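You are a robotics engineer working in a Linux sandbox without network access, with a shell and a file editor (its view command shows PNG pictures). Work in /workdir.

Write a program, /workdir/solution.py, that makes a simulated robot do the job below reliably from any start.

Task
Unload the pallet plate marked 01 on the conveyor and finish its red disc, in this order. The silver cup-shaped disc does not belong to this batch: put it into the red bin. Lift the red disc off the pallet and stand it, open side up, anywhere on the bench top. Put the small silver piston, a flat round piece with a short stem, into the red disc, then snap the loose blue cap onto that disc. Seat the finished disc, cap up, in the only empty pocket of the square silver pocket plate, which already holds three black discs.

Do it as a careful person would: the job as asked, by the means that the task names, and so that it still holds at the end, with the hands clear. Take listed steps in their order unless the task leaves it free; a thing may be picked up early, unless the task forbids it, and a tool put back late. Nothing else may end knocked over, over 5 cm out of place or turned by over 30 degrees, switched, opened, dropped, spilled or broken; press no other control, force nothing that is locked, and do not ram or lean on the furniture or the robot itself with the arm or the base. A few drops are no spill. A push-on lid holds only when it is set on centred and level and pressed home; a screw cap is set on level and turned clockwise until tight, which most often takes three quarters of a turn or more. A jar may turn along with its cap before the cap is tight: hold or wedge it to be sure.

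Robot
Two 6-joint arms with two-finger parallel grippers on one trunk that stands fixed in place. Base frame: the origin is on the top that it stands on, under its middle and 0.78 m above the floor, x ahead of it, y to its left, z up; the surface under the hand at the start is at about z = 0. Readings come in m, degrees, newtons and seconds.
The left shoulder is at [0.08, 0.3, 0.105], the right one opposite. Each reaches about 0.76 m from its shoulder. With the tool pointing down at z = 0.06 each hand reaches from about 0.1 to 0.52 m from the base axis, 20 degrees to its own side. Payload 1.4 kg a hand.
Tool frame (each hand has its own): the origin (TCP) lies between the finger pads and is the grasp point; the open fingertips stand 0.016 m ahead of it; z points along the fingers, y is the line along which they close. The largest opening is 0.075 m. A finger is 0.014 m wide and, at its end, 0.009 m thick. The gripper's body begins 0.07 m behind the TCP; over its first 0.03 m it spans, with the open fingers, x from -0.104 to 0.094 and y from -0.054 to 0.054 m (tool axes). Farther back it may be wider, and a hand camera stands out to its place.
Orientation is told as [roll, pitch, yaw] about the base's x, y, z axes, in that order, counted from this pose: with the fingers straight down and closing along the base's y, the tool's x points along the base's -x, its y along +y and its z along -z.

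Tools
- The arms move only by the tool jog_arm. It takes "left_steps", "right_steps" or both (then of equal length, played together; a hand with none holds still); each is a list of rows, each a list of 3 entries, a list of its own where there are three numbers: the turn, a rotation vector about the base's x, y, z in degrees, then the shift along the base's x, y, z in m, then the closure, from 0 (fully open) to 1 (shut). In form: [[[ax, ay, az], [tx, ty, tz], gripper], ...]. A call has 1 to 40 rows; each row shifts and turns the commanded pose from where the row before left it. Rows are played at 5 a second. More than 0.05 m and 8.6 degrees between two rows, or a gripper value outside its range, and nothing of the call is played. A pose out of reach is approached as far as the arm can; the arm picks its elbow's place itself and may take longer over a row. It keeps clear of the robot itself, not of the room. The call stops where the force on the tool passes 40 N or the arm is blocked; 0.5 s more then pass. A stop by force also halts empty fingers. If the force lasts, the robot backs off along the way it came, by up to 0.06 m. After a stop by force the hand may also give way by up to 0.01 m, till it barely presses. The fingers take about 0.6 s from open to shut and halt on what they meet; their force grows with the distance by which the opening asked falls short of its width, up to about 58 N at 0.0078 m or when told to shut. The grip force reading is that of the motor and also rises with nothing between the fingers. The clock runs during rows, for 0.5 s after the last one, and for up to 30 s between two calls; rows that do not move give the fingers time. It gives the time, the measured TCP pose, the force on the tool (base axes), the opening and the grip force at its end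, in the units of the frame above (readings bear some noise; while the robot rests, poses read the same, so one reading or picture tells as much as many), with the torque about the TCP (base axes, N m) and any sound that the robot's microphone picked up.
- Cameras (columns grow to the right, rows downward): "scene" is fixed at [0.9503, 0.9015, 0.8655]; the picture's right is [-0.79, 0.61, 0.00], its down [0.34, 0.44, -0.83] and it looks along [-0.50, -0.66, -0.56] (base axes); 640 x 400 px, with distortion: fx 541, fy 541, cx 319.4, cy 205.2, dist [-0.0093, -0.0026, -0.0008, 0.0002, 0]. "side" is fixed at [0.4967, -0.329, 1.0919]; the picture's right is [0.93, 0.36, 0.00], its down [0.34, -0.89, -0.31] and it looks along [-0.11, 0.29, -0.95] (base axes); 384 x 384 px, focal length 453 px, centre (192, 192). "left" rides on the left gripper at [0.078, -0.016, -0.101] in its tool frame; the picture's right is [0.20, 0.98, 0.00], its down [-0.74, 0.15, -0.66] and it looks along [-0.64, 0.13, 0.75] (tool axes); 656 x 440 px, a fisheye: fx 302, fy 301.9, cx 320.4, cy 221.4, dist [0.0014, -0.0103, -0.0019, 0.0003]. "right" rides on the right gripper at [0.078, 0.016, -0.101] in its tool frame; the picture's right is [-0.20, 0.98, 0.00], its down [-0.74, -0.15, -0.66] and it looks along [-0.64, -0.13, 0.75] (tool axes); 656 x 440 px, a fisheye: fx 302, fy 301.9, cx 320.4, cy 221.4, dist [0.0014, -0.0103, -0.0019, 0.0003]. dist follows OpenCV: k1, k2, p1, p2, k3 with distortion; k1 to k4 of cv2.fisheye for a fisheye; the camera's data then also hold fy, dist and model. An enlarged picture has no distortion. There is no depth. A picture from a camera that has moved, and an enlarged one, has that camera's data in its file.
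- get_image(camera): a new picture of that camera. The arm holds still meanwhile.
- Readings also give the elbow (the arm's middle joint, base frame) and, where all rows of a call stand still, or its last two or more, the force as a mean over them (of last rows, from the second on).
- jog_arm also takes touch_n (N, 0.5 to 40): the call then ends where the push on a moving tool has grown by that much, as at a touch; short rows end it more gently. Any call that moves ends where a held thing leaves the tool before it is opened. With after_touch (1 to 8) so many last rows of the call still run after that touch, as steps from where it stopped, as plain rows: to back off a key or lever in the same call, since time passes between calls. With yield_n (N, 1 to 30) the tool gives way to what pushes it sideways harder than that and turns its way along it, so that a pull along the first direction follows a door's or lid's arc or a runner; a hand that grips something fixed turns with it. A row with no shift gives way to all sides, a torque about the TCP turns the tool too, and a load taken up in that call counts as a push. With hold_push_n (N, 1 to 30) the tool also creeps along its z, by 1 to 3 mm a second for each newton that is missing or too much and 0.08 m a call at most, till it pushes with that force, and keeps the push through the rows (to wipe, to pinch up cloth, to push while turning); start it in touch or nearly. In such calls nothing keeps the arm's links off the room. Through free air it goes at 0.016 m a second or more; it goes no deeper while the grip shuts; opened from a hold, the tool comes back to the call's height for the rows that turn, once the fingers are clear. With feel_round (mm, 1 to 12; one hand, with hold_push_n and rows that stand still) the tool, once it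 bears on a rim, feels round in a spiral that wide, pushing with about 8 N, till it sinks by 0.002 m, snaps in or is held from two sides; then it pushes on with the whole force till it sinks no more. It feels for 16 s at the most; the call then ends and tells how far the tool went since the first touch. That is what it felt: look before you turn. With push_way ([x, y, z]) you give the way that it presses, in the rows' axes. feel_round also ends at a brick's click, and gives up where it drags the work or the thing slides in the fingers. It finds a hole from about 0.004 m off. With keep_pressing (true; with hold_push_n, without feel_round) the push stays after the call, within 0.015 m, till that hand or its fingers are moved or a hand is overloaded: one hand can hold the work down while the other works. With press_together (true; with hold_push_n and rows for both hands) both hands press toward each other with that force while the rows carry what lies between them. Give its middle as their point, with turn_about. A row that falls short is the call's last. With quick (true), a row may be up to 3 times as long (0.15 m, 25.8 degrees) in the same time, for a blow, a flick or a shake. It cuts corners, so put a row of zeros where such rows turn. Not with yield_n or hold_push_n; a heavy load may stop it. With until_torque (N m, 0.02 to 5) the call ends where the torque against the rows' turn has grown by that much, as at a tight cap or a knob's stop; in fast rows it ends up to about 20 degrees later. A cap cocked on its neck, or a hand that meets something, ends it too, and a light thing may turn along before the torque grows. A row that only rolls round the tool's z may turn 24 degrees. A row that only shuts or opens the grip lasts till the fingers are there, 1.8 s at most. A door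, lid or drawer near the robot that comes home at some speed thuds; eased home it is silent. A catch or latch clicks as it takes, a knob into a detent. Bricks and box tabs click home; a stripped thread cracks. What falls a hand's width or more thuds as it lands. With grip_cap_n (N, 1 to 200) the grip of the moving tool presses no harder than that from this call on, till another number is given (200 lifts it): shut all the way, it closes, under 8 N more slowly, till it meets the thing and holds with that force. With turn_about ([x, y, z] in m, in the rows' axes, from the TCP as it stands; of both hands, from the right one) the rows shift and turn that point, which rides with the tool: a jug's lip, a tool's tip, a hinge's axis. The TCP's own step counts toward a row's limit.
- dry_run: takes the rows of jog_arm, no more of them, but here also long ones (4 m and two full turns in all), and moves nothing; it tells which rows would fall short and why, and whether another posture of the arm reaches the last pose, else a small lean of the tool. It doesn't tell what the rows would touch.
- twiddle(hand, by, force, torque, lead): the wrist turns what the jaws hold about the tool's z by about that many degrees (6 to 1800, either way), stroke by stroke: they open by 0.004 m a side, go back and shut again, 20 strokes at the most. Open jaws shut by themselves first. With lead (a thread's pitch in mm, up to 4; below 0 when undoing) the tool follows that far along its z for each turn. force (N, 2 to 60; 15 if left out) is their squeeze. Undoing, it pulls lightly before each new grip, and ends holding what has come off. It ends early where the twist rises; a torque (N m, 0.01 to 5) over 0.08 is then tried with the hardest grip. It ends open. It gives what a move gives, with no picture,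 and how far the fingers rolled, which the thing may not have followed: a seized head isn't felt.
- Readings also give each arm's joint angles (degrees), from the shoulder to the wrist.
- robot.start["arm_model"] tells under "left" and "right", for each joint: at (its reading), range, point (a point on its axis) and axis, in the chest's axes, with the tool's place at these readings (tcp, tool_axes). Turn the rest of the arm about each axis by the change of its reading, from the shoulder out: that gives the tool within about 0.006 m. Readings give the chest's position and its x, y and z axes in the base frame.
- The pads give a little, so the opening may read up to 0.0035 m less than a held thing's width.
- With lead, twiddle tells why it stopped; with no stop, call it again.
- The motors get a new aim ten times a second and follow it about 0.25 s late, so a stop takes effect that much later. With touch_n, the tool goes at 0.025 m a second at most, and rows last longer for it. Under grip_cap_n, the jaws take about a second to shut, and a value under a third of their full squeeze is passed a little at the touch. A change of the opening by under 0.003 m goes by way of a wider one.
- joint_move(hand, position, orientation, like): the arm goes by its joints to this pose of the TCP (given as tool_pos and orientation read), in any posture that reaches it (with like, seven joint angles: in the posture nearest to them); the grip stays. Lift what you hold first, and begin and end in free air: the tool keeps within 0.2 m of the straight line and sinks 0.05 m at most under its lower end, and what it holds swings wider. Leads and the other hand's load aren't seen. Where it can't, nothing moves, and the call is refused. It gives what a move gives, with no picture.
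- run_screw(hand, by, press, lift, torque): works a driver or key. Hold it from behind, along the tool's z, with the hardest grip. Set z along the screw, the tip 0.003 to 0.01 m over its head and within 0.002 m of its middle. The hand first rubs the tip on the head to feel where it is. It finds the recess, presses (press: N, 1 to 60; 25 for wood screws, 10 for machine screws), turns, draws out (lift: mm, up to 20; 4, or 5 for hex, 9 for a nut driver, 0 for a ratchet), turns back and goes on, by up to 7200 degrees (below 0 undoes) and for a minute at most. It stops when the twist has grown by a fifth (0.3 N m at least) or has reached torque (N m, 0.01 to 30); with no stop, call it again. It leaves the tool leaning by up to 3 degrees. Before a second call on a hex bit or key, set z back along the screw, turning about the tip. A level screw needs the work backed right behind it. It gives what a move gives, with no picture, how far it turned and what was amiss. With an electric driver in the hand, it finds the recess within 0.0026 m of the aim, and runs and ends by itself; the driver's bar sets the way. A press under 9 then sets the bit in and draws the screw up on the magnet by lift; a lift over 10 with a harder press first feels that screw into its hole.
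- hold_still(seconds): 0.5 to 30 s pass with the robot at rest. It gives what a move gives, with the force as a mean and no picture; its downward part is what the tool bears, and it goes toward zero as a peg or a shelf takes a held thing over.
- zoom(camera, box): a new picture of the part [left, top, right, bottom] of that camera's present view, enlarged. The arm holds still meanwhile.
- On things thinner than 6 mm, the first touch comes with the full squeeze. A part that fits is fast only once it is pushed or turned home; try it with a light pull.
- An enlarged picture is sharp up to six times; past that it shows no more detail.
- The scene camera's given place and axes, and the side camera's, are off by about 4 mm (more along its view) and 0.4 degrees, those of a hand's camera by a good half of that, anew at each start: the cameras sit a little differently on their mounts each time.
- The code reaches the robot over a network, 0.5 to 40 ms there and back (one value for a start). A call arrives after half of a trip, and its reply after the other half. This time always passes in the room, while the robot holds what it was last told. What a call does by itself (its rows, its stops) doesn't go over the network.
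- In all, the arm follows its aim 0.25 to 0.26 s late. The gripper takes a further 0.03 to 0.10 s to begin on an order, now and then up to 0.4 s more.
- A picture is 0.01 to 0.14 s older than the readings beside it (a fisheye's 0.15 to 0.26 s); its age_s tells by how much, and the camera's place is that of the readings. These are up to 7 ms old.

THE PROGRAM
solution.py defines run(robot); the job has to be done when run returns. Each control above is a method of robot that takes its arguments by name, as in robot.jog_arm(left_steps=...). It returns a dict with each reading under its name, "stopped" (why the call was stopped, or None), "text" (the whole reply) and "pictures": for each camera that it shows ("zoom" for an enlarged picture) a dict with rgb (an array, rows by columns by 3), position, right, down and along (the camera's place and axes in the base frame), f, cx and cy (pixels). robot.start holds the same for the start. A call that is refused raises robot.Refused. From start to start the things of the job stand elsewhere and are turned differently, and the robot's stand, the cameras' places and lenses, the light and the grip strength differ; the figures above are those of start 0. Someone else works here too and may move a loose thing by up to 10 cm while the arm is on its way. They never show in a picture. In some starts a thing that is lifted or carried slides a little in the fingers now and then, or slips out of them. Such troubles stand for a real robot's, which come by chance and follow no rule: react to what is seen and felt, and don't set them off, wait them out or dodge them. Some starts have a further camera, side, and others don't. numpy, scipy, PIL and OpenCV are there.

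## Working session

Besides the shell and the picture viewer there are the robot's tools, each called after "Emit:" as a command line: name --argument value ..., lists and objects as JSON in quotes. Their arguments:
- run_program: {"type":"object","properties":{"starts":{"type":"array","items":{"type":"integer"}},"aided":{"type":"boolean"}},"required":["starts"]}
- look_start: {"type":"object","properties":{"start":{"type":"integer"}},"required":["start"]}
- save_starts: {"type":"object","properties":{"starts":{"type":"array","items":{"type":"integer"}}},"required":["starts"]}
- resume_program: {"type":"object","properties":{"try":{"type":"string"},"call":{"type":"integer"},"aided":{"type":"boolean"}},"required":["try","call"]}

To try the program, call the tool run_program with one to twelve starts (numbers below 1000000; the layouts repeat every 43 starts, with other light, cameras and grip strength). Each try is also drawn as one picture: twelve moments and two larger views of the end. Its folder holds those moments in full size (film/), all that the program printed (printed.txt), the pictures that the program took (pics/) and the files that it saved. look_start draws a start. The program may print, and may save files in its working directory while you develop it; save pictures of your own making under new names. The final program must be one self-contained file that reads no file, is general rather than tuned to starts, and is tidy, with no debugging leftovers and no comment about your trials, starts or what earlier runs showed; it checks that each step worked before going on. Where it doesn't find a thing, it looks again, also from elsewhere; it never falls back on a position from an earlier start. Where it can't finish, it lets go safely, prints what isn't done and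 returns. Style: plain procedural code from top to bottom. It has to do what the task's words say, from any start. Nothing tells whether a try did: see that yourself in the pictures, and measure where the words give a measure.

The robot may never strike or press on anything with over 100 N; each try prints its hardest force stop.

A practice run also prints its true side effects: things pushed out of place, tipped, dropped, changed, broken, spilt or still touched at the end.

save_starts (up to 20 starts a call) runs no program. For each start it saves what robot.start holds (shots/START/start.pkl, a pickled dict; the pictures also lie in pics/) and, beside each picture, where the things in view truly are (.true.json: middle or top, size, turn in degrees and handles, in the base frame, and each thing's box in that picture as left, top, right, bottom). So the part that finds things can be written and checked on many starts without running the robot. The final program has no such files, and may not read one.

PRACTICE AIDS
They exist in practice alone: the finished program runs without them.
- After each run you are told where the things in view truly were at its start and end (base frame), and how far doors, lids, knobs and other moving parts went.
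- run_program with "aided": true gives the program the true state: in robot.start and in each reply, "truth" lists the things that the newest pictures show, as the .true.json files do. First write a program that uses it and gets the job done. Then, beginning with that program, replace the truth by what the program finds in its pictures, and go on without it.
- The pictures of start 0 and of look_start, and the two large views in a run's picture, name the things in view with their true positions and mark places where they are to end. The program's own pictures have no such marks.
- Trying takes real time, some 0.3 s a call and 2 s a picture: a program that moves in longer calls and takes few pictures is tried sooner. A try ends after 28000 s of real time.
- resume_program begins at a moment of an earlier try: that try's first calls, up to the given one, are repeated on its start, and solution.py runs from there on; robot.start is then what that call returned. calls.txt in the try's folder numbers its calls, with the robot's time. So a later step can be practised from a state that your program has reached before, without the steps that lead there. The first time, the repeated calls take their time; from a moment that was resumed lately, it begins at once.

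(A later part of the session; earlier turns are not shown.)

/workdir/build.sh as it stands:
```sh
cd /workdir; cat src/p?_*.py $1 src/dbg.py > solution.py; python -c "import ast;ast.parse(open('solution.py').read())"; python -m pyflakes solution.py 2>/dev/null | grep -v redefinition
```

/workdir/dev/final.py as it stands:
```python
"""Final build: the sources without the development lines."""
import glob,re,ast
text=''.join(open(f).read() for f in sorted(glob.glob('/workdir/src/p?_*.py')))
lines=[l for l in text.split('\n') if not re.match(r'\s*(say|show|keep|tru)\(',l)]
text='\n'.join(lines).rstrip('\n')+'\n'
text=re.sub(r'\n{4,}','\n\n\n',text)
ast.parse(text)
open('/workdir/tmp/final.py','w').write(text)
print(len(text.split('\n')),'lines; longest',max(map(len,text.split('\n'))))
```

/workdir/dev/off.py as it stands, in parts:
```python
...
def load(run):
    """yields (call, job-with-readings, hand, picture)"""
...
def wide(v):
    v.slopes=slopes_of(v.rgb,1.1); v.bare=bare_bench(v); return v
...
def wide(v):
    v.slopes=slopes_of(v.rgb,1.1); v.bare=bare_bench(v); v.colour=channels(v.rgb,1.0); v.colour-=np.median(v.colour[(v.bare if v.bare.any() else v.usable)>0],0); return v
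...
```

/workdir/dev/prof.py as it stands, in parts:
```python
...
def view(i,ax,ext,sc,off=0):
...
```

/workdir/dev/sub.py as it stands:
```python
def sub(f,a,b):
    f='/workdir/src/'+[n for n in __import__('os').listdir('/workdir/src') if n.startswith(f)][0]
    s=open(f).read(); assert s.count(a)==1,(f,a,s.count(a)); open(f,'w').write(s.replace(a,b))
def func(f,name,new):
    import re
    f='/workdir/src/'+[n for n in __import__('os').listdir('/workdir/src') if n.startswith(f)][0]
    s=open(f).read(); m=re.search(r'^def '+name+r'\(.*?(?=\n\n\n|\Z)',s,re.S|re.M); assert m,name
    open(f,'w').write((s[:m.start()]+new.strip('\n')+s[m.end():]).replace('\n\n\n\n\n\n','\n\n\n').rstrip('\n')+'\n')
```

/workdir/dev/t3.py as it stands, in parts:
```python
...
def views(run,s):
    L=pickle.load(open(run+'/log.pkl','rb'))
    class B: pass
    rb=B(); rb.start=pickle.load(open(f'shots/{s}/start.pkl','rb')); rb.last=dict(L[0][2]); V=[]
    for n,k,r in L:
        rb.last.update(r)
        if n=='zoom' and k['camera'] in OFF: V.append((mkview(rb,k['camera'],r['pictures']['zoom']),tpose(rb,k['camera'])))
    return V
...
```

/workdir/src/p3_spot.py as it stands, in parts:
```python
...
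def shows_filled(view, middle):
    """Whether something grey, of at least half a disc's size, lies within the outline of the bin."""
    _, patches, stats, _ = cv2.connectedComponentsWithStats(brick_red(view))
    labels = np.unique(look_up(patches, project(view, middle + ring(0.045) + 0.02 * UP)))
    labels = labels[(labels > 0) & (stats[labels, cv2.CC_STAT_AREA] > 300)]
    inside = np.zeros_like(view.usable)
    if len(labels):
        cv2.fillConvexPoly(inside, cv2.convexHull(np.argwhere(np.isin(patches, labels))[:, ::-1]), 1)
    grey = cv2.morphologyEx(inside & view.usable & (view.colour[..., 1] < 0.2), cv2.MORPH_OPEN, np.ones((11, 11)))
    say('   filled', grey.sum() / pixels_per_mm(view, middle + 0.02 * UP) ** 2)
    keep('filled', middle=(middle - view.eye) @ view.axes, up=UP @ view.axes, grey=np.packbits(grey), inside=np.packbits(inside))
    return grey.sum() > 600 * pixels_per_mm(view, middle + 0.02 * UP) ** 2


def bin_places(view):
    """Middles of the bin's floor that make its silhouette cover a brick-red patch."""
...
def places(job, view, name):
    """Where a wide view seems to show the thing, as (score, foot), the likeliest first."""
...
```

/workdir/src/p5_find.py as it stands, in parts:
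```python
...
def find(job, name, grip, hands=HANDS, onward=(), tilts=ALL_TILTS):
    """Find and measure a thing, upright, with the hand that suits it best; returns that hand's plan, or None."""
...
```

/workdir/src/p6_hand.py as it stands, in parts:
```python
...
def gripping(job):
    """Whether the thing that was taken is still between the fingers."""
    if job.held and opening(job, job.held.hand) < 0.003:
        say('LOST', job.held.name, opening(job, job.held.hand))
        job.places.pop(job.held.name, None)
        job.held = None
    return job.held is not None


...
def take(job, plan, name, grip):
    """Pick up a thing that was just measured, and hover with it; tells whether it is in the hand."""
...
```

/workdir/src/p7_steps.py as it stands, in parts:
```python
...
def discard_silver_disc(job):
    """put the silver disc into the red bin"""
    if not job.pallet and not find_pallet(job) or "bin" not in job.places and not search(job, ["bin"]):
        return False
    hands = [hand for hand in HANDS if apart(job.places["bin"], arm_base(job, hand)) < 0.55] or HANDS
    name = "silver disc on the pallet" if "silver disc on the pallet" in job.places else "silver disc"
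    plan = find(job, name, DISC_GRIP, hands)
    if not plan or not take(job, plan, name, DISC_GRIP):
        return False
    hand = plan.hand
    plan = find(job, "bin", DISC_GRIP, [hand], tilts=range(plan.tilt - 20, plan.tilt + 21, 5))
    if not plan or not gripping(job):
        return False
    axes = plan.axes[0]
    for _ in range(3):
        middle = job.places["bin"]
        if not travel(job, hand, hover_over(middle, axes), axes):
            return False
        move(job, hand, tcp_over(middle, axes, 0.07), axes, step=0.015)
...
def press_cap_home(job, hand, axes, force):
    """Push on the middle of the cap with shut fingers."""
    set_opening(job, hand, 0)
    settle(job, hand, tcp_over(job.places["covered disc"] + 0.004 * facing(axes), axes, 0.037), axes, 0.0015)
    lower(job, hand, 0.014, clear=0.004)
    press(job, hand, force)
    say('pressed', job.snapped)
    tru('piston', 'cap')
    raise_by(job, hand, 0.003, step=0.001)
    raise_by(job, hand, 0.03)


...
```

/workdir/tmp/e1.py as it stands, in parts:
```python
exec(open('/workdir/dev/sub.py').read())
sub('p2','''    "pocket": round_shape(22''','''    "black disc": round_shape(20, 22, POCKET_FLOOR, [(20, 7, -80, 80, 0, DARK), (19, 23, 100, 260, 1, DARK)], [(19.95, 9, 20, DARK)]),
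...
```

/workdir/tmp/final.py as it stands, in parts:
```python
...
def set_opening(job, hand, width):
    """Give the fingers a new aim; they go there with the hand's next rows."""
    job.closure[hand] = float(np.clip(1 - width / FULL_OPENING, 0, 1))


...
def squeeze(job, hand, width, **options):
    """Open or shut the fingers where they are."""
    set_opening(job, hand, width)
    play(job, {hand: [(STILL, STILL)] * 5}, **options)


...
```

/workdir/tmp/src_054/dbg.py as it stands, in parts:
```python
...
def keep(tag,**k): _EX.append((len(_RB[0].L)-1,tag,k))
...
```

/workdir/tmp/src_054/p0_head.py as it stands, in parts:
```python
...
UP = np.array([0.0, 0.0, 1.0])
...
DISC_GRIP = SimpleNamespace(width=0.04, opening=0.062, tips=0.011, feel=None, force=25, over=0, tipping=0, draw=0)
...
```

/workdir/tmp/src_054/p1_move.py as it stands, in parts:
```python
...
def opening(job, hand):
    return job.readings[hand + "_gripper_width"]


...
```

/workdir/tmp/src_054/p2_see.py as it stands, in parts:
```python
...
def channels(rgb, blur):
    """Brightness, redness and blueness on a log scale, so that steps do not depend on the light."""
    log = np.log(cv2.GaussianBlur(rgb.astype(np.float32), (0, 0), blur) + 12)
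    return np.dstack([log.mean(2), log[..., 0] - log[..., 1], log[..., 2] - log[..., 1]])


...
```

View /workdir/tmp/a.png

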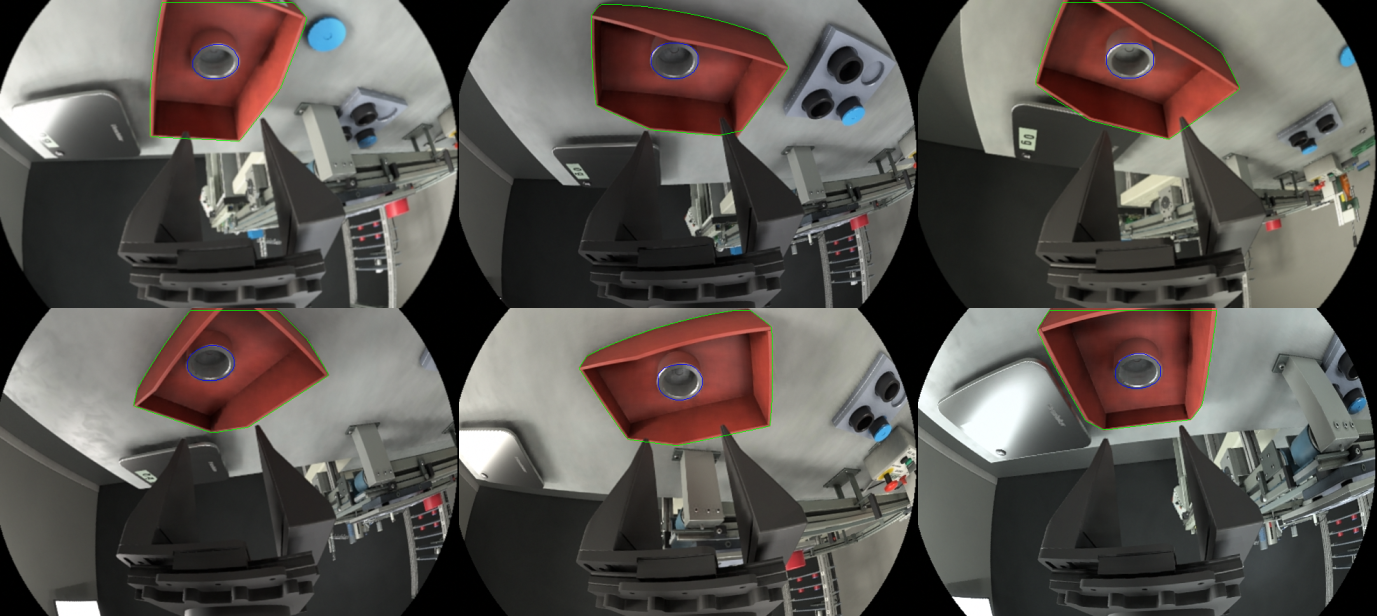

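```bash
cd /workdir && cat > tmp/v.py <<'EOF'
exec(open('dev/off.py').read())
import re
vals=[]
def say(*a):
    if a[0]=='   filled': vals.append(a[1])
out=[]
for run in sorted(glob.glob('runs/04[4-9]*')+glob.glob('runs/05[0-4]*')):
    try:
        T=open(run+'/out.txt').read().split('\n')
        calls=[int(l.split()[0]) for l in T if ' confirm ' in l and ' bin [' in l]
        if not calls: continue
        job,V,L,EX=load(run)
    except Exception as e: print(run,e); continue
    for v in V:
        if v.call in calls[:2] and v.fisheye is not None:
            wide(v); v.colour=channels(v.rgb,1.0); v.colour-=np.median(v.colour[(v.bare if v.bare.any() else v.usable)>0],0)
            f=bin_places(v)
            if f:
                shows_filled(v,max(f,key=lambda e:e[0])[1]); out.append((round(float(vals[-1])),run[5:],v.call))
print(len(out),sorted(out)[-12:])
EOF
time python tmp/v.py
```

```text
runs/047_start83 [Errno 2] No such file or directory: 'runs/047_start83/out.txt'
143 [(1459, '049_start103', 42), (1476, '048_start86', 38), (1480, '048_start85', 38), (1494, '046_start81', 39), (1508, '049_start101', 38), (1513, '053_start164', 41), (1521, '045_start72', 36), (1565, '045_start69', 41), (1652, '053_start164', 37), (1761, '050_start111', 40), (1826, '044_start62', 43), (1961, '050_start118', 35)]
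real	4m9.086s
user	3m14.053s
sys	0m33.221s
```

```bash
cd /workdir && sed -i "s/wide(v); v.colour=channels/hide(v,drum(v.tool_pos,v.tool_axes[:,2],27,-12,36)); wide(v); v.colour=channels/; s/glob.glob('runs\/04\[4-9\]\*')+//" tmp/v.py && time python tmp/v.py; cat > tmp/e.py <<'EOF'
exec(open('/workdir/dev/sub.py').read())
sub('p3','''"""Whether something grey, of at least half a disc's size, lies within the outline of the bin."""''','''"""Whether something grey lies within the outline of the bin."""''')
sub('p3','grey.sum() > 600 *','grey.sum() > 300 *')
sub('p3','''    keep('filled', middle=(middle - view.eye) @ view.axes, up=UP @ view.axes, grey=np.packbits(grey), inside=np.packbits(inside))
''','')
sub('p7','''    plan = find(job, name, DISC_GRIP, hands)
    if not plan or not take(job, plan, name, DISC_GRIP):
        return False
    hand = plan.hand
''','''    if name not in job.places and find(job, "bin", DISC_GRIP, hands) and shows_filled(job.views[-1], job.places["bin"]):
        return True
    plan = find(job, name, DISC_GRIP, hands) or name in job.places and find(job, name, DISC_GRIP)
    if not plan or not take(job, plan, name, DISC_GRIP) or plan.hand not in hands:
        return False
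    hand = plan.hand
''')
EOF
python tmp/e.py
```

```text
62 [(0, '054_start125', 46), (0, '054_start168', 38), (0, '054_start168', 42), (0, '054_start193', 35), (0, '054_start193', 39), (0, '054_start340', 40), (0, '054_start340', 44), (0, '054_start383', 40), (0, '054_start383', 44), (100, '053_start124', 42), (121, '051_start124', 40), (955, '051_start112', 42)]
real	1m48.470s
user	1m23.362s
sys	0m17.857s
```

```bash
cd /workdir && grep -n "^4[0-9] \|^3[89] " runs/051_start112/out.txt | cut -c1-200; python dev/ov.py runs/051_start112 38,42 2 0.8 2>&1 | tail -2; cat dev/ov.py
```

```text
50:38 confirm right bin [463.4, -233.1, 0.0] [(0.96, [452.0, -223.0, 0.0])]
51:39 plan right 20 [0] 0.658 0.628 
52:41       # stopped in row 3 (right hand): the held thing left the tool; the commanded pose is now the measured one
53:42 confirm right bin [452.1, -222.6, 0.0] [(0.84, [442.0, -225.0, 0.0])]
54:46 ===== stand_red_disc
55:47 plan right 55 [0] 0.365 0.125 
56:49 confirm right red disc on the pallet [565.0, 65.3, 148.5] [(0.88, [556.0, 60.0, 154.0])]
2
# overlay of a run's pictures: python dev/ov.py RUN [first last] [cols] [scale]
import sys
exec(open('/workdir/dev/off.py').read())
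run=sys.argv[1]; run=run if '/' in run else sorted(glob.glob('/workdir/runs/'+run+'*'))[0]
sel=sys.argv[2] if len(sys.argv)>2 else '0-9999'
want=set()
for p in sel.split(','):
    a=p.split('-'); want|=set(range(int(a[0]),int(a[-1])+1))
cols=int(sys.argv[3]) if len(sys.argv)>3 else 4; sc=float(sys.argv[4]) if len(sys.argv)>4 else .5
L,EX=pickle.load(open(run+'/log.pkl','rb'))
files=[f for f in sorted(glob.glob(run+'/pics/*.png')) if not os.path.basename(f).startswith('000_')]
ims=[];i=0
for n,(name,k,r) in enumerate(L):
    if name in('get_image','zoom'):
        f=files[i]; i+=1
        if n not in want: continue
        im=cv2.imread(f); txt=f'{n} {k["camera"]}'
        for c,tag,e in EX:
            if c==n and tag=='fit':
                for p in e['px']: cv2.circle(im,(int(p[0]*8),int(p[1]*8)),10,(0,255,0),-1,cv2.LINE_AA,3)
                txt+=f' {e["label"][:12]} {e["fit"]:.2f}'
        if k['camera'] in HANDS: im=np.ascontiguousarray(im[::-1,::-1])
        cv2.putText(im,txt,(5,24),0,.8,(0,0,0),4); cv2.putText(im,txt,(5,24),0,.8,(0,255,255),2)
        ims.append(im)
tile(ims,cols,'a.png',sc); print(len(ims))
```

View /workdir/tmp/a.png

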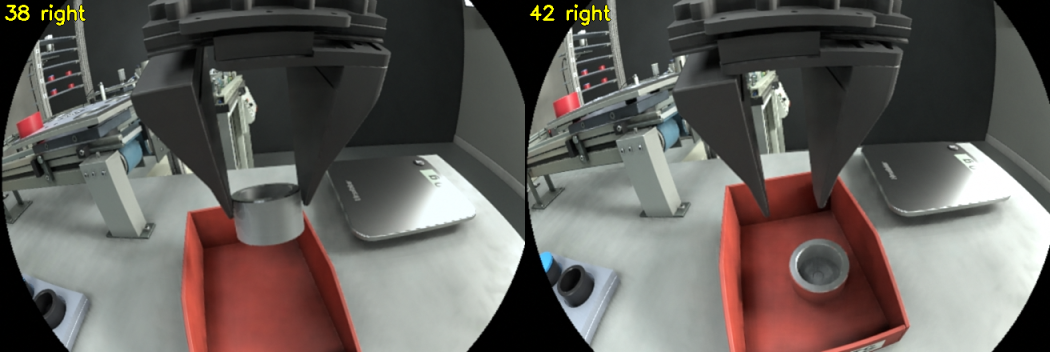

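```bash
cd /workdir && cat > tmp/v.py <<'EOF'
import pickle,glob
for run in sorted(glob.glob('runs/0[45]*')):
    try: L,EX=pickle.load(open(run+'/log.pkl','rb'))
    except Exception: continue
    for n,(name,k,r) in enumerate(L):
        if 'left the tool' in (r.get('stopped') or ''):
            h='left' if 'left_steps' in k else 'right'
            print(run[5:],n,'w before %.1f'%(1e3*next(x[2][h+'_gripper_width'] for x in L[n-1::-1] if h+'_gripper_width' in x[2])),[(x[0][:3],round(1e3*x[2][h+'_gripper_width'],1)) for x in L[n:n+4] if h+'_gripper_width' in x[2]], 'ff',r[h+'_finger_force'], 'cl',k[h+'_steps'][0][2])
EOF
python tmp/v.py
```

```text
041_start3 37 w before 38.0 [('jog', 8.7), ('jog', 0.3)] ff 0.0 cl 1.0
041_start3 85 w before 39.1 [('jog', 10.5), ('jog', 0.0)] ff 0.0 cl 1.0
041_start3 262 w before 38.7 [('jog', 27.1), ('jog', 0.1)] ff 0.1 cl 1.0
041_start51 60 w before 38.6 [('jog', 12.6), ('jog', 0.1), ('jog', 0.1)] ff 0.1 cl 1.0
043_start58 144 w before 38.3 [('jog', 18.3), ('jog', 0.0)] ff 0.1 cl 1.0
044_start65 46 w before 0.1 [('jog', 0.1)] ff 41.9 cl 1.0
045_start66 32 w before 39.0 [('jog', 19.5), ('jog', 0.2), ('jog', 0.2)] ff 0.1 cl 1.0
045_start67 33 w before 38.6 [('jog', 17.8), ('jog', 0.1)] ff 0.1 cl 1.0
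045_start67 118 w before 0.0 [('jog', 0.0), ('jog', 0.0)] ff 41.3 cl 1.0
045_start67 195 w before 38.4 [('jog', 22.3), ('jog', 0.0), ('jog', 0.0)] ff 0.1 cl 1.0
045_start69 58 w before 38.6 [('jog', 11.8), ('jog', 0.0), ('jog', 0.0)] ff 0.0 cl 1.0
048_start126 36 w before 38.9 [('jog', 13.9), ('jog', 0.0)] ff 0.0 cl 1.0
049_start105 34 w before 38.9 [('jog', 11.7), ('jog', 0.1), ('jog', 0.1)] ff 0.0 cl 1.0
049_start105 115 w before 39.1 [('jog', 12.8), ('jog', 0.0), ('jog', 55.9), ('jog', 55.9)] ff 0.1 cl 1.0
049_start106 64 w before 38.7 [('jog', 8.5), ('jog', 0.0), ('jog', 0.0)] ff 0.0 cl 1.0
049_start107 61 w before 38.8 [('jog', 8.5), ('jog', 0.0), ('jog', 0.0)] ff 0.0 cl 1.0
049_start107 94 w before 6.2 [('jog', 0.0), ('jog', 0.0)] ff 39.4 cl 1.0
050_start112 36 w before 37.8 [('jog', 10.9), ('jog', 0.3)] ff 0.0 cl 1.0
050_start112 449 w before 38.7 [('jog', 11.9)] ff 0.1 cl 1.0
050_start114 58 w before 38.0 [('jog', 6.5), ('jog', 0.1), ('jog', 0.1)] ff 0.1 cl 1.0
050_start119 30 w before 38.7 [('jog', 15.9), ('jog', 0.6), ('jog', 0.6)] ff 0.1 cl 1.0
051_start112 41 w before 38.0 [('jog', 22.1), ('jog', 0.0), ('jog', 47.9)] ff 0.1 cl 1.0
054_start297 40 w before 39.0 [('jog', 15.7), ('jog', 0.0), ('jog', 0.0)] ff 0.2 cl 1.0
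```

```bash
cd /workdir && cat > tmp/e.py <<'EOF'
exec(open('/workdir/dev/sub.py').read())
sub('p6','''    """Whether the thing that was taken is still between the fingers."""
    if job.held and opening(job, job.held.hand) < 0.003:
''','''    """Whether the thing that was taken is still between the fingers: they are neither shut nor running free."""
    if job.held and (opening(job, job.held.hand) < 0.003 or job.readings[job.held.hand + "_finger_force"] < 1):
''')
EOF
python tmp/e.py; cat > tmp/v.py <<'EOF'
import pickle,glob
lo=[]
for run in sorted(glob.glob('runs/0[45]*')):
    try: L,EX=pickle.load(open(run+'/log.pkl','rb'))
    except Exception: continue
    cl={}
    for n,(name,k,r) in enumerate(L):
        for h in ('left','right'):
            if name=='jog_arm' and h+'_steps' in k: cl[h]=k[h+'_steps'][-1][2]
            if cl.get(h)==1 and h+'_gripper_width' in r and r[h+'_gripper_width']>.003 and r[h+'_finger_force']<9 and 'left the tool' not in (r.get('stopped') or ''):
                lo.append((run[5:],n,name,h,r[h+'_gripper_width'],r[h+'_finger_force'],k.get('grip_cap_n'),(r.get('stopped') or '')[:40]))
print(len(lo)); [print(x) for x in lo[:40]]
EOF
python tmp/v.py
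```

```text
118
('041_start3', 308, 'jog_arm', 'right', 0.0323, 0.2, None, '')
('041_start3', 309, 'jog_arm', 'right', 0.0189, 0.1, None, '')
('041_start46', 213, 'jog_arm', 'right', 0.0322, 0.1, None, '')
('041_start50', 180, 'jog_arm', 'right', 0.0338, 0.1, None, '')
('041_start51', 174, 'jog_arm', 'right', 0.0306, 0.1, None, '')
('041_start52', 184, 'jog_arm', 'left', 0.0398, 0.0, None, '')
('041_start52', 185, 'jog_arm', 'left', 0.025, 0.0, None, '')
('041_start53', 158, 'jog_arm', 'left', 0.0325, 0.0, None, '')
('041_start53', 159, 'jog_arm', 'left', 0.0178, 0.1, None, '')
('043_start132', 208, 'jog_arm', 'right', 0.0391, 7.2, 10, '')
('043_start132', 214, 'jog_arm', 'right', 0.0393, 6.3, 10, '')
('043_start132', 218, 'jog_arm', 'right', 0.0323, 0.1, None, '')
('043_start175', 224, 'jog_arm', 'right', 0.0365, 0.1, None, '')
('043_start175', 225, 'jog_arm', 'right', 0.0248, 0.0, None, '')
('043_start218', 216, 'jog_arm', 'right', 0.0339, 0.0, None, '')
('043_start218', 217, 'jog_arm', 'right', 0.019, 0.1, None, '')
('043_start54', 191, 'jog_arm', 'right', 0.0342, 0.0, None, '')
('043_start56', 154, 'jog_arm', 'left', 0.0245, 0.0, None, '')
('043_start57', 213, 'jog_arm', 'right', 0.0325, 0.0, None, '')
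('043_start58', 147, 'jog_arm', 'right', 0.0198, 0.1, None, '')
('043_start58', 199, 'jog_arm', 'left', 0.0336, 0.1, None, '')
('043_start58', 200, 'jog_arm', 'left', 0.0205, 0.0, None, '')
('044_start261', 218, 'jog_arm', 'right', 0.026, 0.0, None, '')
('044_start261', 219, 'jog_arm', 'right', 0.0108, 0.1, None, '')
('044_start304', 203, 'jog_arm', 'right', 0.0307, 0.1, None, '')
('044_start304', 204, 'jog_arm', 'right', 0.0156, 0.1, None, '')
('044_start57', 186, 'jog_arm', 'left', 0.034, 0.0, None, '')
('044_start60', 207, 'jog_arm', 'right', 0.0317, 0.1, None, '')
('044_start60', 208, 'jog_arm', 'right', 0.0159, 0.0, None, '')
('044_start61', 196, 'jog_arm', 'left', 0.0335, 0.1, None, '')
('044_start63', 161, 'jog_arm', 'right', 0.0368, 0.1, None, '')
('045_start66', 223, 'jog_arm', 'left', 0.031, 0.1, None, '')
('045_start66', 224, 'jog_arm', 'left', 0.0161, 0.0, None, '')
('045_start67', 123, 'jog_arm', 'right', 0.0089, 0.2, None, '')
('045_start67', 246, 'jog_arm', 'right', 0.0343, 0.2, None, '')
('045_start68', 165, 'jog_arm', 'right', 0.0279, 0.0, None, '')
('045_start68', 166, 'jog_arm', 'right', 0.0131, 0.1, None, '')
('045_start69', 227, 'jog_arm', 'right', 0.0391, 7.8, 10, '')
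('045_start69', 233, 'jog_arm', 'right', 0.0392, 7.9, 10, '')
('045_start69', 237, 'jog_arm', 'right', 0.0284, 0.0, None, '')
```

```bash
cd /workdir && cat >> tmp/v.py <<'EOF'
print('---')
for x in lo:
    if (0.0365<x[4]<0.0415 or x[4]<0.0095) and x[6]!=10: 
        T=[l for l in open('runs/'+x[0]+'/out.txt').read().split('\n') if l and x[1]-4<=int(l.split()[0])<=x[1]+1 and 'TRUE' not in l]
        print(x,[l[:50] for l in T[-3:]])
EOF
python tmp/v.py | sed -n '/^---/,$p'
```

```text
---
('041_start52', 184, 'jog_arm', 'left', 0.0398, 0.0, None, '') ['180 cap sunk 5.466 False', '183    fit l covered disc 1.0 [340.4, 311.0, 0.3] ', '183      -> [340.2, 310.9, 0.1] offset [0.0, 0.5, ']
('044_start63', 161, 'jog_arm', 'right', 0.0368, 0.1, None, '') ['157 cap sunk 5.33 False', '160    fit r covered disc 0.984 [333.4, -102.6, 0.', '160      -> [333.2, -102.7, 0.1] offset [0.0, 0.1,']
('045_start67', 123, 'jog_arm', 'right', 0.0089, 0.2, None, '') ['122 plan left 15 [0] 0.085 0.085 ', '122 inside 1.06 1.155 1.042', '124 confirm left piston None [(0.72, [272.0, 28.0,']
('048_start85', 150, 'jog_arm', 'left', 0.0041, 0.0, None, '') ['148    fit l covered disc 0.984 [297.4, -0.1, 0.8]', '148      -> [297.2, 0.2, 0.2] offset [0.0, 0.4, 0.', '151       # stopped in row 12 (left hand): the for']
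('049_start104', 154, 'jog_arm', 'left', 0.0368, 0.1, None, '') ['153    fit l covered disc 0.968 [234.5, 15.9, 0.3]', '153      -> [234.4, 16.1, 0.1] offset [0.0, 0.2, 0', '155       # stopped in row 16 (left hand): the for']
('051_start112', 167, 'jog_arm', 'right', 0.0366, 0.0, None, '') ['163 cap sunk 5.66 False', '166    fit r covered disc 1.0 [204.5, -18.5, 0.2] ', '166      -> [204.4, -18.7, 0.1] offset [0.0, 1.1, ']
```

```bash
cd /workdir && cat > tmp/e.py <<'EOF'
exec(open('/workdir/dev/sub.py').read())
sub('p7','''    """Push on the middle of the cap with shut fingers."""
    set_opening(job, hand, 0)
''','''    """Push on the middle of the cap with shut fingers."""
    squeeze(job, hand, 0)
''')
EOF
python tmp/e.py; sh build.sh; python dev/final.py; python dev/lint.py; sed -n '/^def discard_silver_disc/,/^def stand/p' src/p7_steps.py
```

```text
1778 lines; longest 130
unused top: []
job attrs unused []
long lines 0
def discard_silver_disc(job):
    """put the silver disc into the red bin"""
    if not job.pallet and not find_pallet(job) or "bin" not in job.places and not search(job, ["bin"]):
        return False
    hands = [hand for hand in HANDS if apart(job.places["bin"], arm_base(job, hand)) < 0.55] or HANDS
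    name = "silver disc on the pallet" if "silver disc on the pallet" in job.places else "silver disc"
    if name not in job.places and find(job, "bin", DISC_GRIP, hands) and shows_filled(job.views[-1], job.places["bin"]):
        return True
    plan = find(job, name, DISC_GRIP, hands) or name in job.places and find(job, name, DISC_GRIP)
    if not plan or not take(job, plan, name, DISC_GRIP) or plan.hand not in hands:
        return False
    hand = plan.hand
    plan = find(job, "bin", DISC_GRIP, [hand], tilts=range(plan.tilt - 20, plan.tilt + 21, 5))
    if not plan or not gripping(job):
        return False
    axes = plan.axes[0]
    for _ in range(3):
        middle = job.places["bin"]
        if not travel(job, hand, hover_over(middle, axes), axes):
            return False
        move(job, hand, tcp_over(middle, axes, 0.07), axes, step=0.015)
        if confirm(job, wide_view(job, hand), "bin", middle) and apart(job.places["bin"], middle) < 0.02:
            break
        if apart(job.places["bin"], middle) < 0.05:
            job.places["bin"] = (job.places["bin"] + middle) / 2
    else:
        return False
    if not gripping(job):
        return False
    lower(job, hand, 0.046, force=6, step=0.004, clear=0.035)
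    release(job, 0.004)
    back_out(job, hand)
    return shows_filled(wide_view(job, hand), job.places["bin"])


def stand_red_disc(job):
```

Emit:
run_program --starts '[297,112,67,139,140,141]' --aided true

```text
start 297: the program ran to its end; ended at 378 s after 261 calls; force stops 0; side effects: none; picture: runs/056_start297/film.png
truly, at the start (base frame, m): disc middle [0.564, -0.015, 0.161], turned 0.0 degrees; rejects bin middle [0.39, -0.117, 0.025], turned 22.0 degrees; disc middle [0.564, 0.111, 0.161], turned 0.0 degrees; work bench top [0.225, 0.4, 0.0], turned 0.0 degrees; piston middle [0.131, 0.204, 0.008], turned -79.0 degrees; silver plate second pocket top [0.31, 0.123, 0.008], turned 0.0 degrees; conveyor stop button middle [0.432, 0.399, 0.06], slid to -0.0 (shut 0.0, open 0.004); emergency stop middle [0.49, 0.399, 0.081], slid to 0.0 (shut 0.0, open 0.008); conveyor start button middle [0.432, 0.438, 0.06], slid to -0.0 (shut 0.0, open 0.004); cap middle [0.376, 0.123, 0.031], turned 0.0 degrees; belt speed dial middle [0.441, 0.485, 0.064], turned to 0.0 degrees (shut -45.0, open 45.0); disc middle [0.376, 0.123, 0.019], turned 0.0 degrees; parts scale middle [0.588, -0.35, 0.009], turned 0.0 degrees; pocket plate middle [0.343, 0.09, 0.008], turned 0.0 degrees; destination switch middle [0.443, 0.553, 0.064], turned to -45.0 degrees (shut -45.0, open 45.0); disc middle [0.376, 0.057, 0.019], turned 0.0 degrees
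truly, at the end (base frame, m): disc middle [0.38, -0.127, 0.016], turned 0.0 degrees; rejects bin middle [0.39, -0.117, 0.025], turned 22.0 degrees; disc middle [0.309, 0.124, 0.021], turned -18.0 degrees; work bench top [0.225, 0.4, 0.0], turned 0.0 degrees; piston middle [0.308, 0.124, 0.021], turned -24.0 degrees; silver plate second pocket top [0.31, 0.123, 0.008], turned 0.0 degrees; disc tray middle [0.265, 0.55, 0.008], turned 0.0 degrees; conveyor start button middle [0.432, 0.438, 0.06], slid to -0.0 (shut 0.0, open 0.004); conveyor stop button middle [0.432, 0.399, 0.06], slid to -0.0 (shut 0.0, open 0.004); belt speed dial middle [0.441, 0.485, 0.064], turned to 0.0 degrees (shut -45.0, open 45.0); destination switch middle [0.443, 0.553, 0.064], turned to -45.0 degrees (shut -45.0, open 45.0); emergency stop middle [0.49, 0.399, 0.081], slid to 0.0 (shut 0.0, open 0.008); main switch middle [0.496, 0.553, 0.064], turned to 90.0 degrees (shut 0.0, open 90.0); pallet gate middle [0.471, 0.65, 0.135], slid to 0.0 (shut 0.0, open 0.024); cap middle [0.309, 0.124, 0.033], turned 31.0 degrees; measure button middle [0.336, 0.76, 0.027], slid to -0.0 (shut 0.0, open 0.004)
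truly, parts that move: conveyor stop button slides from 0 (shut) to 4 (open) mm: -0 at the start, -0 to -0 on the way, -0 at the end; emergency stop slides from 0 (shut) to 8 (open) mm: 0 at the start, 0 to 0 on the way, 0 at the end; conveyor start button slides from 0 (shut) to 4 (open) mm: -0 at the start, -0 to -0 on the way, -0 at the end; belt speed dial turns from -45 (shut) to 45 (open) degrees: 0 at the start, 0 to 0 on the way, 0 at the end; destination switch turns from -45 (shut) to 45 (open) degrees: -45 at the start, -45 to -45 on the way, -45 at the end; parts scale tare button slides from 0 (shut) to 2 (open) mm: -0 at the start, -0 to -0 on the way, -0 at the end; main switch turns from 0 (shut) to 90 (open) degrees: 90 at the start, 90 to 90 on the way, 90 at the end; pallet gate slides from 0 (shut) to 24 (open) mm: 0 at the start, 0 to 0 on the way, 0 at the end

start 112: the program ran to its end; ended at 297 s after 212 calls; force stops 0; side effects: none; picture: runs/056_start112/film.png
truly, at the start (base frame, m): disc middle [0.564, -0.065, 0.161], turned 0.0 degrees; rejects bin middle [0.465, -0.227, 0.025], turned -169.0 degrees; disc middle [0.564, 0.061, 0.161], turned 0.0 degrees; work bench top [0.225, 0.35, 0.0], turned 0.0 degrees; piston middle [0.278, 0.121, 0.008], turned 153.0 degrees; silver plate second pocket top [0.347, 0.041, 0.008], turned 0.0 degrees; conveyor stop button middle [0.432, 0.349, 0.06], slid to -0.0 (shut 0.0, open 0.004); emergency stop middle [0.49, 0.349, 0.081], slid to 0.0 (shut 0.0, open 0.008); conveyor start button middle [0.432, 0.388, 0.06], slid to -0.0 (shut 0.0, open 0.004); belt speed dial middle [0.441, 0.435, 0.064], turned to 0.0 degrees (shut -45.0, open 45.0); destination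 switch middle [0.443, 0.503, 0.064], turned to -45.0 degrees (shut -45.0, open 45.0); main switch middle [0.496, 0.503, 0.064], turned to 90.0 degrees (shut 0.0, open 90.0); cap middle [0.25, -0.152, 0.004], turned 0.0 degrees; parts scale middle [0.588, -0.4, 0.009], turned 0.0 degrees; disc tray middle [0.265, 0.5, 0.008], turned 0.0 degrees; cap middle [0.413, 0.041, 0.031], turned 0.0 degrees
truly, at the end (base frame, m): disc middle [0.456, -0.226, 0.016], turned 5.0 degrees; rejects bin middle [0.465, -0.227, 0.025], turned -169.0 degrees; disc middle [0.346, 0.04, 0.021], turned 6.0 degrees; work bench top [0.225, 0.35, 0.0], turned 0.0 degrees; piston middle [0.345, 0.04, 0.021], turned 155.0 degrees; silver plate second pocket top [0.347, 0.041, 0.008], turned 0.0 degrees; disc tray middle [0.265, 0.5, 0.008], turned 0.0 degrees; conveyor stop button middle [0.432, 0.349, 0.06], slid to -0.0 (shut 0.0, open 0.004); pallet gate middle [0.471, 0.6, 0.135], slid to 0.0 (shut 0.0, open 0.024); emergency stop middle [0.49, 0.349, 0.081], slid to 0.0 (shut 0.0, open 0.008); main switch middle [0.496, 0.503, 0.064], turned to 90.0 degrees (shut 0.0, open 90.0); parts scale middle [0.588, -0.4, 0.009], turned 0.0 degrees
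truly, parts that move: conveyor stop button slides from 0 (shut) to 4 (open) mm: -0 at the start, -0 to -0 on the way, -0 at the end; emergency stop slides from 0 (shut) to 8 (open) mm: 0 at the start, 0 to 0 on the way, 0 at the end; conveyor start button slides from 0 (shut) to 4 (open) mm: -0 at the start, -0 to -0 on the way, -0 at the end; belt speed dial turns from -45 (shut) to 45 (open) degrees: 0 at the start, 0 to 0 on the way, 0 at the end; destination switch turns from -45 (shut) to 45 (open) degrees: -45 at the start, -45 to -45 on the way, -45 at the end; main switch turns from 0 (shut) to 90 (open) degrees: 90 at the start, 90 to 90 on the way, 90 at the end; pallet gate slides from 0 (shut) to 24 (open) mm: 0 at the start, 0 to 0 on the way, 0 at the end; measure button slides from 0 (shut) to 4 (open) mm: -0 at the start, -0 to -0 on the way, -0 at the end

start 67: the program ran to its end; ended at 451 s after 278 calls; force stops 0; side effects: none; picture: runs/056_start67/film.png
truly, at the start (base frame, m): disc middle [0.564, -0.065, 0.161], turned 0.0 degrees; rejects bin middle [0.343, -0.265, 0.025], turned -52.0 degrees; disc middle [0.564, 0.061, 0.161], turned 0.0 degrees; work bench top [0.225, 0.35, 0.0], turned 0.0 degrees; piston middle [0.301, 0.234, 0.008], turned -63.0 degrees; silver plate second pocket top [0.463, 0.073, 0.008], turned 0.0 degrees; conveyor stop button middle [0.432, 0.349, 0.06], slid to -0.0 (shut 0.0, open 0.004); emergency stop middle [0.49, 0.349, 0.081], slid to 0.0 (shut 0.0, open 0.008); conveyor start button middle [0.432, 0.388, 0.06], slid to -0.0 (shut 0.0, open 0.004); belt speed dial middle [0.441, 0.435, 0.064], turned to 0.0 degrees (shut -45.0, open 45.0); destination switch middle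 [0.443, 0.503, 0.064], turned to -45.0 degrees (shut -45.0, open 45.0); cap middle [0.366, -0.12, 0.004], turned 0.0 degrees; main switch middle [0.496, 0.503, 0.064], turned to 90.0 degrees (shut 0.0, open 90.0); parts scale middle [0.588, -0.4, 0.009], turned 0.0 degrees; disc tray middle [0.265, 0.5, 0.008], turned 0.0 degrees; cap middle [0.529, 0.073, 0.031], turned 0.0 degrees
truly, at the end (base frame, m): disc middle [0.331, -0.26, 0.016], turned -35.0 degrees; rejects bin middle [0.343, -0.265, 0.025], turned -52.0 degrees; disc middle [0.462, 0.073, 0.021], turned 43.0 degrees; work bench top [0.225, 0.35, 0.0], turned 0.0 degrees; piston middle [0.462, 0.072, 0.021], turned -106.0 degrees; silver plate second pocket top [0.463, 0.073, 0.008], turned 0.0 degrees; disc tray middle [0.265, 0.5, 0.008], turned 0.0 degrees; belt speed dial middle [0.441, 0.435, 0.064], turned to 0.0 degrees (shut -45.0, open 45.0); conveyor start button middle [0.432, 0.388, 0.06], slid to -0.0 (shut 0.0, open 0.004); destination switch middle [0.443, 0.503, 0.064], turned to -45.0 degrees (shut -45.0, open 45.0); conveyor stop button middle [0.432, 0.349, 0.06], slid to -0.0 (shut 0.0, open 0.004); pallet gate middle [0.471, 0.6, 0.135], slid to 0.0 (shut 0.0, open 0.024); emergency stop middle [0.49, 0.349, 0.081], slid to 0.0 (shut 0.0, open 0.008); main switch middle [0.496, 0.503, 0.064], turned to 90.0 degrees (shut 0.0, open 90.0); parts scale middle [0.588, -0.4, 0.009], turned 0.0 degrees; parts scale tare button middle [0.64, -0.462, 0.019], slid to -0.0 (shut 0.0, open 0.002)
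truly, parts that move: conveyor stop button slides from 0 (shut) to 4 (open) mm: -0 at the start, -0 to -0 on the way, -0 at the end; emergency stop slides from 0 (shut) to 8 (open) mm: 0 at the start, 0 to 0 on the way, 0 at the end; conveyor start button slides from 0 (shut) to 4 (open) mm: -0 at the start, -0 to -0 on the way, -0 at the end; belt speed dial turns from -45 (shut) to 45 (open) degrees: 0 at the start, 0 to 0 on the way, 0 at the end; destination switch turns from -45 (shut) to 45 (open) degrees: -45 at the start, -45 to -45 on the way, -45 at the end; main switch turns from 0 (shut) to 90 (open) degrees: 90 at the start, 90 to 90 on the way, 90 at the end; pallet gate slides from 0 (shut) to 24 (open) mm: 0 at the start, 0 to 0 on the way, 0 at the end; measure button slides from 0 (shut) to 4 (open) mm: -0 at the start, -0 to -0 on the way, -0 at the end

start 139: the program ran to its end; ended at 314 s after 201 calls; force stops 0; side effects: none; picture: runs/056_start139/film.png
truly, at the start (base frame, m): disc middle [0.564, -0.015, 0.161], turned 0.0 degrees; rejects bin middle [0.302, -0.265, 0.025], turned 123.0 degrees; disc middle [0.564, 0.111, 0.161], turned 0.0 degrees; work bench top [0.225, 0.4, 0.0], turned 0.0 degrees; piston middle [0.339, 0.34, 0.008], turned -172.0 degrees; silver plate second pocket top [0.347, 0.158, 0.008], turned 0.0 degrees; conveyor stop button middle [0.432, 0.399, 0.06], slid to -0.0 (shut 0.0, open 0.004); emergency stop middle [0.49, 0.399, 0.081], slid to 0.0 (shut 0.0, open 0.008); conveyor start button middle [0.432, 0.438, 0.06], slid to -0.0 (shut 0.0, open 0.004); cap middle [0.413, 0.158, 0.031], turned 0.0 degrees; disc middle [0.413, 0.158, 0.019], turned 0.0 degrees; belt speed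 dial middle [0.441, 0.485, 0.064], turned to 0.0 degrees (shut -45.0, open 45.0); pocket plate middle [0.38, 0.125, 0.008], turned 0.0 degrees; parts scale middle [0.588, -0.35, 0.009], turned 0.0 degrees; disc middle [0.413, 0.092, 0.019], turned 0.0 degrees; disc middle [0.347, 0.092, 0.019], turned 0.0 degrees
truly, at the end (base frame, m): disc middle [0.289, -0.265, 0.016], turned -23.0 degrees; rejects bin middle [0.302, -0.265, 0.025], turned 123.0 degrees; disc middle [0.345, 0.159, 0.021], turned -11.0 degrees; work bench top [0.225, 0.4, 0.0], turned 0.0 degrees; piston middle [0.345, 0.159, 0.021], turned 139.0 degrees; silver plate second pocket top [0.347, 0.158, 0.008], turned 0.0 degrees; disc tray middle [0.265, 0.55, 0.008], turned 0.0 degrees; conveyor start button middle [0.432, 0.438, 0.06], slid to -0.0 (shut 0.0, open 0.004); conveyor stop button middle [0.432, 0.399, 0.06], slid to -0.0 (shut 0.0, open 0.004); belt speed dial middle [0.441, 0.485, 0.064], turned to 0.0 degrees (shut -45.0, open 45.0); destination switch middle [0.443, 0.553, 0.064], turned to -45.0 degrees (shut -45.0, open 45.0); emergency stop middle [0.49, 0.399, 0.081], slid to 0.0 (shut 0.0, open 0.008); main switch middle [0.496, 0.553, 0.064], turned to 90.0 degrees (shut 0.0, open 90.0); cap middle [0.345, 0.159, 0.033], turned 32.0 degrees; cap middle [0.413, 0.158, 0.031], turned 0.0 degrees; disc middle [0.413, 0.158, 0.019], turned 0.0 degrees
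truly, parts that move: conveyor stop button slides from 0 (shut) to 4 (open) mm: -0 at the start, -0 to -0 on the way, -0 at the end; emergency stop slides from 0 (shut) to 8 (open) mm: 0 at the start, 0 to 0 on the way, 0 at the end; conveyor start button slides from 0 (shut) to 4 (open) mm: -0 at the start, -0 to -0 on the way, -0 at the end; belt speed dial turns from -45 (shut) to 45 (open) degrees: 0 at the start, 0 to 0 on the way, 0 at the end; destination switch turns from -45 (shut) to 45 (open) degrees: -45 at the start, -45 to -45 on the way, -45 at the end; main switch turns from 0 (shut) to 90 (open) degrees: 90 at the start, 90 to 90 on the way, 90 at the end; pallet gate slides from 0 (shut) to 24 (open) mm: 0 at the start, 0 to 0 on the way, 0 at the end; measure button slides from 0 (shut) to 4 (open) mm: -0 at the start, -0 to -0 on the way, -0 at the end

start 140: the program ran to its end; ended at 303 s after 219 calls; force stops 0; side effects: none; picture: runs/056_start140/film.png
truly, at the start (base frame, m): disc middle [0.564, -0.115, 0.161], turned 0.0 degrees; rejects bin middle [0.424, -0.369, 0.025], turned -91.0 degrees; disc middle [0.564, 0.011, 0.161], turned 0.0 degrees; work bench top [0.225, 0.3, 0.0], turned 0.0 degrees; piston middle [0.331, 0.123, 0.008], turned 127.0 degrees; silver plate second pocket top [0.402, 0.023, 0.008], turned 0.0 degrees; conveyor stop button middle [0.432, 0.299, 0.06], slid to -0.0 (shut 0.0, open 0.004); conveyor start button middle [0.432, 0.338, 0.06], slid to -0.0 (shut 0.0, open 0.004); emergency stop middle [0.49, 0.299, 0.081], slid to 0.0 (shut 0.0, open 0.008); belt speed dial middle [0.441, 0.385, 0.064], turned to 0.0 degrees (shut -45.0, open 45.0); destination switch middle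 [0.443, 0.453, 0.064], turned to -45.0 degrees (shut -45.0, open 45.0); main switch middle [0.496, 0.453, 0.064], turned to 90.0 degrees (shut 0.0, open 90.0); cap middle [0.305, -0.17, 0.004], turned 0.0 degrees; disc tray middle [0.265, 0.45, 0.008], turned 0.0 degrees; pallet gate middle [0.471, 0.55, 0.135], slid to 0.0 (shut 0.0, open 0.024); parts scale middle [0.588, -0.45, 0.009], turned 0.0 degrees
truly, at the end (base frame, m): disc middle [0.42, -0.369, 0.016], turned -14.0 degrees; rejects bin middle [0.424, -0.369, 0.025], turned -91.0 degrees; disc middle [0.401, 0.023, 0.021], turned 26.0 degrees; work bench top [0.225, 0.3, 0.0], turned 0.0 degrees; piston middle [0.401, 0.023, 0.021], turned 115.0 degrees; silver plate second pocket top [0.402, 0.023, 0.008], turned 0.0 degrees; disc tray middle [0.265, 0.45, 0.008], turned 0.0 degrees; destination switch middle [0.443, 0.453, 0.064], turned to -45.0 degrees (shut -45.0, open 45.0); belt speed dial middle [0.441, 0.385, 0.064], turned to 0.0 degrees (shut -45.0, open 45.0); conveyor start button middle [0.432, 0.338, 0.06], slid to -0.0 (shut 0.0, open 0.004); pallet gate middle [0.471, 0.55, 0.135], slid to 0.0 (shut 0.0, open 0.024); conveyor stop button middle [0.432, 0.299, 0.06], slid to -0.0 (shut 0.0, open 0.004); measure button middle [0.336, 0.66, 0.027], slid to -0.0 (shut 0.0, open 0.004); main switch middle [0.496, 0.453, 0.064], turned to 90.0 degrees (shut 0.0, open 90.0); emergency stop middle [0.49, 0.299, 0.081], slid to 0.0 (shut 0.0, open 0.008); parts scale middle [0.588, -0.45, 0.009], turned 0.0 degrees
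truly, parts that move: conveyor stop button slides from 0 (shut) to 4 (open) mm: -0 at the start, -0 to -0 on the way, -0 at the end; conveyor start button slides from 0 (shut) to 4 (open) mm: -0 at the start, -0 to -0 on the way, -0 at the end; emergency stop slides from 0 (shut) to 8 (open) mm: 0 at the start, 0 to 0 on the way, 0 at the end; belt speed dial turns from -45 (shut) to 45 (open) degrees: 0 at the start, 0 to 0 on the way, 0 at the end; destination switch turns from -45 (shut) to 45 (open) degrees: -45 at the start, -45 to -45 on the way, -45 at the end; main switch turns from 0 (shut) to 90 (open) degrees: 90 at the start, 90 to 90 on the way, 90 at the end; pallet gate slides from 0 (shut) to 24 (open) mm: 0 at the start, 0 to 0 on the way, 0 at the end; measure button slides from 0 (shut) to 4 (open) mm: -0 at the start, -0 to -0 on the way, -0 at the end

start 141: the program ran to its end; ended at 289 s after 207 calls; force stops 0; side effects: none; picture: runs/056_start141/film.png
truly, at the start (base frame, m): disc middle [0.514, -0.215, 0.161], turned 0.0 degrees; rejects bin middle [0.401, -0.179, 0.025], turned -56.0 degrees; disc middle [0.514, -0.089, 0.161], turned 0.0 degrees; work bench top [0.175, 0.2, 0.0], turned 0.0 degrees; piston middle [0.185, 0.092, 0.008], turned 66.0 degrees; silver plate second pocket top [0.297, 0.096, 0.008], turned 0.0 degrees; belt speed dial middle [0.391, 0.285, 0.064], turned to 0.0 degrees (shut -45.0, open 45.0); destination switch middle [0.393, 0.353, 0.064], turned to -45.0 degrees (shut -45.0, open 45.0); conveyor start button middle [0.382, 0.238, 0.06], slid to -0.0 (shut 0.0, open 0.004); main switch middle [0.446, 0.353, 0.064], turned to 90.0 degrees (shut 0.0, open 90.0); emergency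 stop middle [0.44, 0.199, 0.081], slid to 0.0 (shut 0.0, open 0.008); conveyor stop button middle [0.382, 0.199, 0.06], slid to -0.0 (shut 0.0, open 0.004); pallet gate middle [0.421, 0.45, 0.135], slid to 0.0 (shut 0.0, open 0.024); pallet plate middle [0.545, -0.152, 0.13], turned 0.0 degrees; cap middle [0.363, 0.096, 0.031], turned 0.0 degrees; disc tray middle [0.215, 0.35, 0.008], turned 0.0 degrees
truly, at the end (base frame, m): disc middle [0.403, -0.186, 0.016], turned 71.0 degrees; rejects bin middle [0.403, -0.179, 0.025], turned -56.0 degrees; disc middle [0.296, 0.097, 0.021], turned 77.0 degrees; work bench top [0.175, 0.2, 0.0], turned 0.0 degrees; piston middle [0.296, 0.097, 0.021], turned 95.0 degrees; silver plate second pocket top [0.297, 0.096, 0.008], turned 0.0 degrees; pallet gate middle [0.421, 0.45, 0.135], slid to 0.0 (shut 0.0, open 0.024); disc tray middle [0.215, 0.35, 0.008], turned 0.0 degrees; destination switch middle [0.393, 0.353, 0.064], turned to -45.0 degrees (shut -45.0, open 45.0); belt speed dial middle [0.391, 0.285, 0.064], turned to 0.0 degrees (shut -45.0, open 45.0); main switch middle [0.446, 0.353, 0.064], turned to 90.0 degrees (shut 0.0, open 90.0); conveyor start button middle [0.382, 0.238, 0.06], slid to -0.0 (shut 0.0, open 0.004); conveyor stop button middle [0.382, 0.199, 0.06], slid to -0.0 (shut 0.0, open 0.004); emergency stop middle [0.44, 0.199, 0.081], slid to 0.0 (shut 0.0, open 0.008); parts scale middle [0.538, -0.55, 0.009], turned 0.0 degrees; cap middle [0.296, 0.097, 0.033], turned 46.0 degrees
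truly, parts that move: belt speed dial turns from -45 (shut) to 45 (open) degrees: 0 at the start, 0 to 0 on the way, 0 at the end; destination switch turns from -45 (shut) to 45 (open) degrees: -45 at the start, -45 to -45 on the way, -45 at the end; conveyor start button slides from 0 (shut) to 4 (open) mm: -0 at the start, -0 to -0 on the way, -0 at the end; main switch turns from 0 (shut) to 90 (open) degrees: 90 at the start, 90 to 90 on the way, 90 at the end; emergency stop slides from 0 (shut) to 8 (open) mm: 0 at the start, 0 to 0 on the way, 0 at the end; conveyor stop button slides from 0 (shut) to 4 (open) mm: -0 at the start, -0 to -0 on the way, -0 at the end; pallet gate slides from 0 (shut) to 24 (open) mm: 0 at the start, 0 to 0 on the way, 0 at the end; measure button slides from 0 (shut) to 4 (open) mm: -0 at the start, -0 to -0 on the way, -0 at the end
```

```bash
cd /workdir; python dev/sum.py 056 | sed -E 's/(blk )+/blk+ /g'; grep -h "filled" runs/056*/out.txt | tr '\n' ' '
```

```text
056_start112 13:DISCARD 46:STAND down 69:INSERT tip4 tip5 134:SNAP cap7.5T 171:SEAT pk[0.8,1.1,0.5]4.5 | 212 calls 465s
056_start139 10:DISCARD 35:risk0.8 43:STAND down 67:INSERT tip8 114:SNAP cap3.0F centre pressT 164:SEAT pk[-0.3,-0.8,4.1]4.5 | 201 calls 466s
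056_start140 10:DISCARD 43:STAND down 68:INSERT 78:BUMP-piston 80:INSERT tip7 135:SNAP cap4.5T 179:SEAT pk[1.0,-0.9,1.6]3.955 | 219 calls 475s
056_start141 10:DISCARD 31:risk0.9 42:STAND down 66:INSERT tip8 114:SNAP cap3.7F pressT 166:SEAT pk[-1.4,0.5,4.2]4.5 | 207 calls 434s
056_start297 16:DISCARD 42:risk0.9 50:STAND down 74:INSERT 78:risk1.5 blk+ 87:risk2.1 blk+ 98:risk1.1 down tip8 178:SNAP cap1.8F pressT 223:SEAT pk[4.5,-2.0,0.2]3.775 | 261 calls 556s
056_start67 11:DISCARD 44:STAND 59:thud 59:LOST-red 59:STAND 69:INSERT 97:missed 100:INSERT tip8 179:SNAP cap5.8F pressT 241:SEAT pk[0.4,-0.9,2.2]3.76 | 278 calls 636s
46    filled 969.514 43    filled 1043.714 43    filled 1013.434 42    filled 1095.94 50    filled 1044.813 44    filled 1095.5 
```

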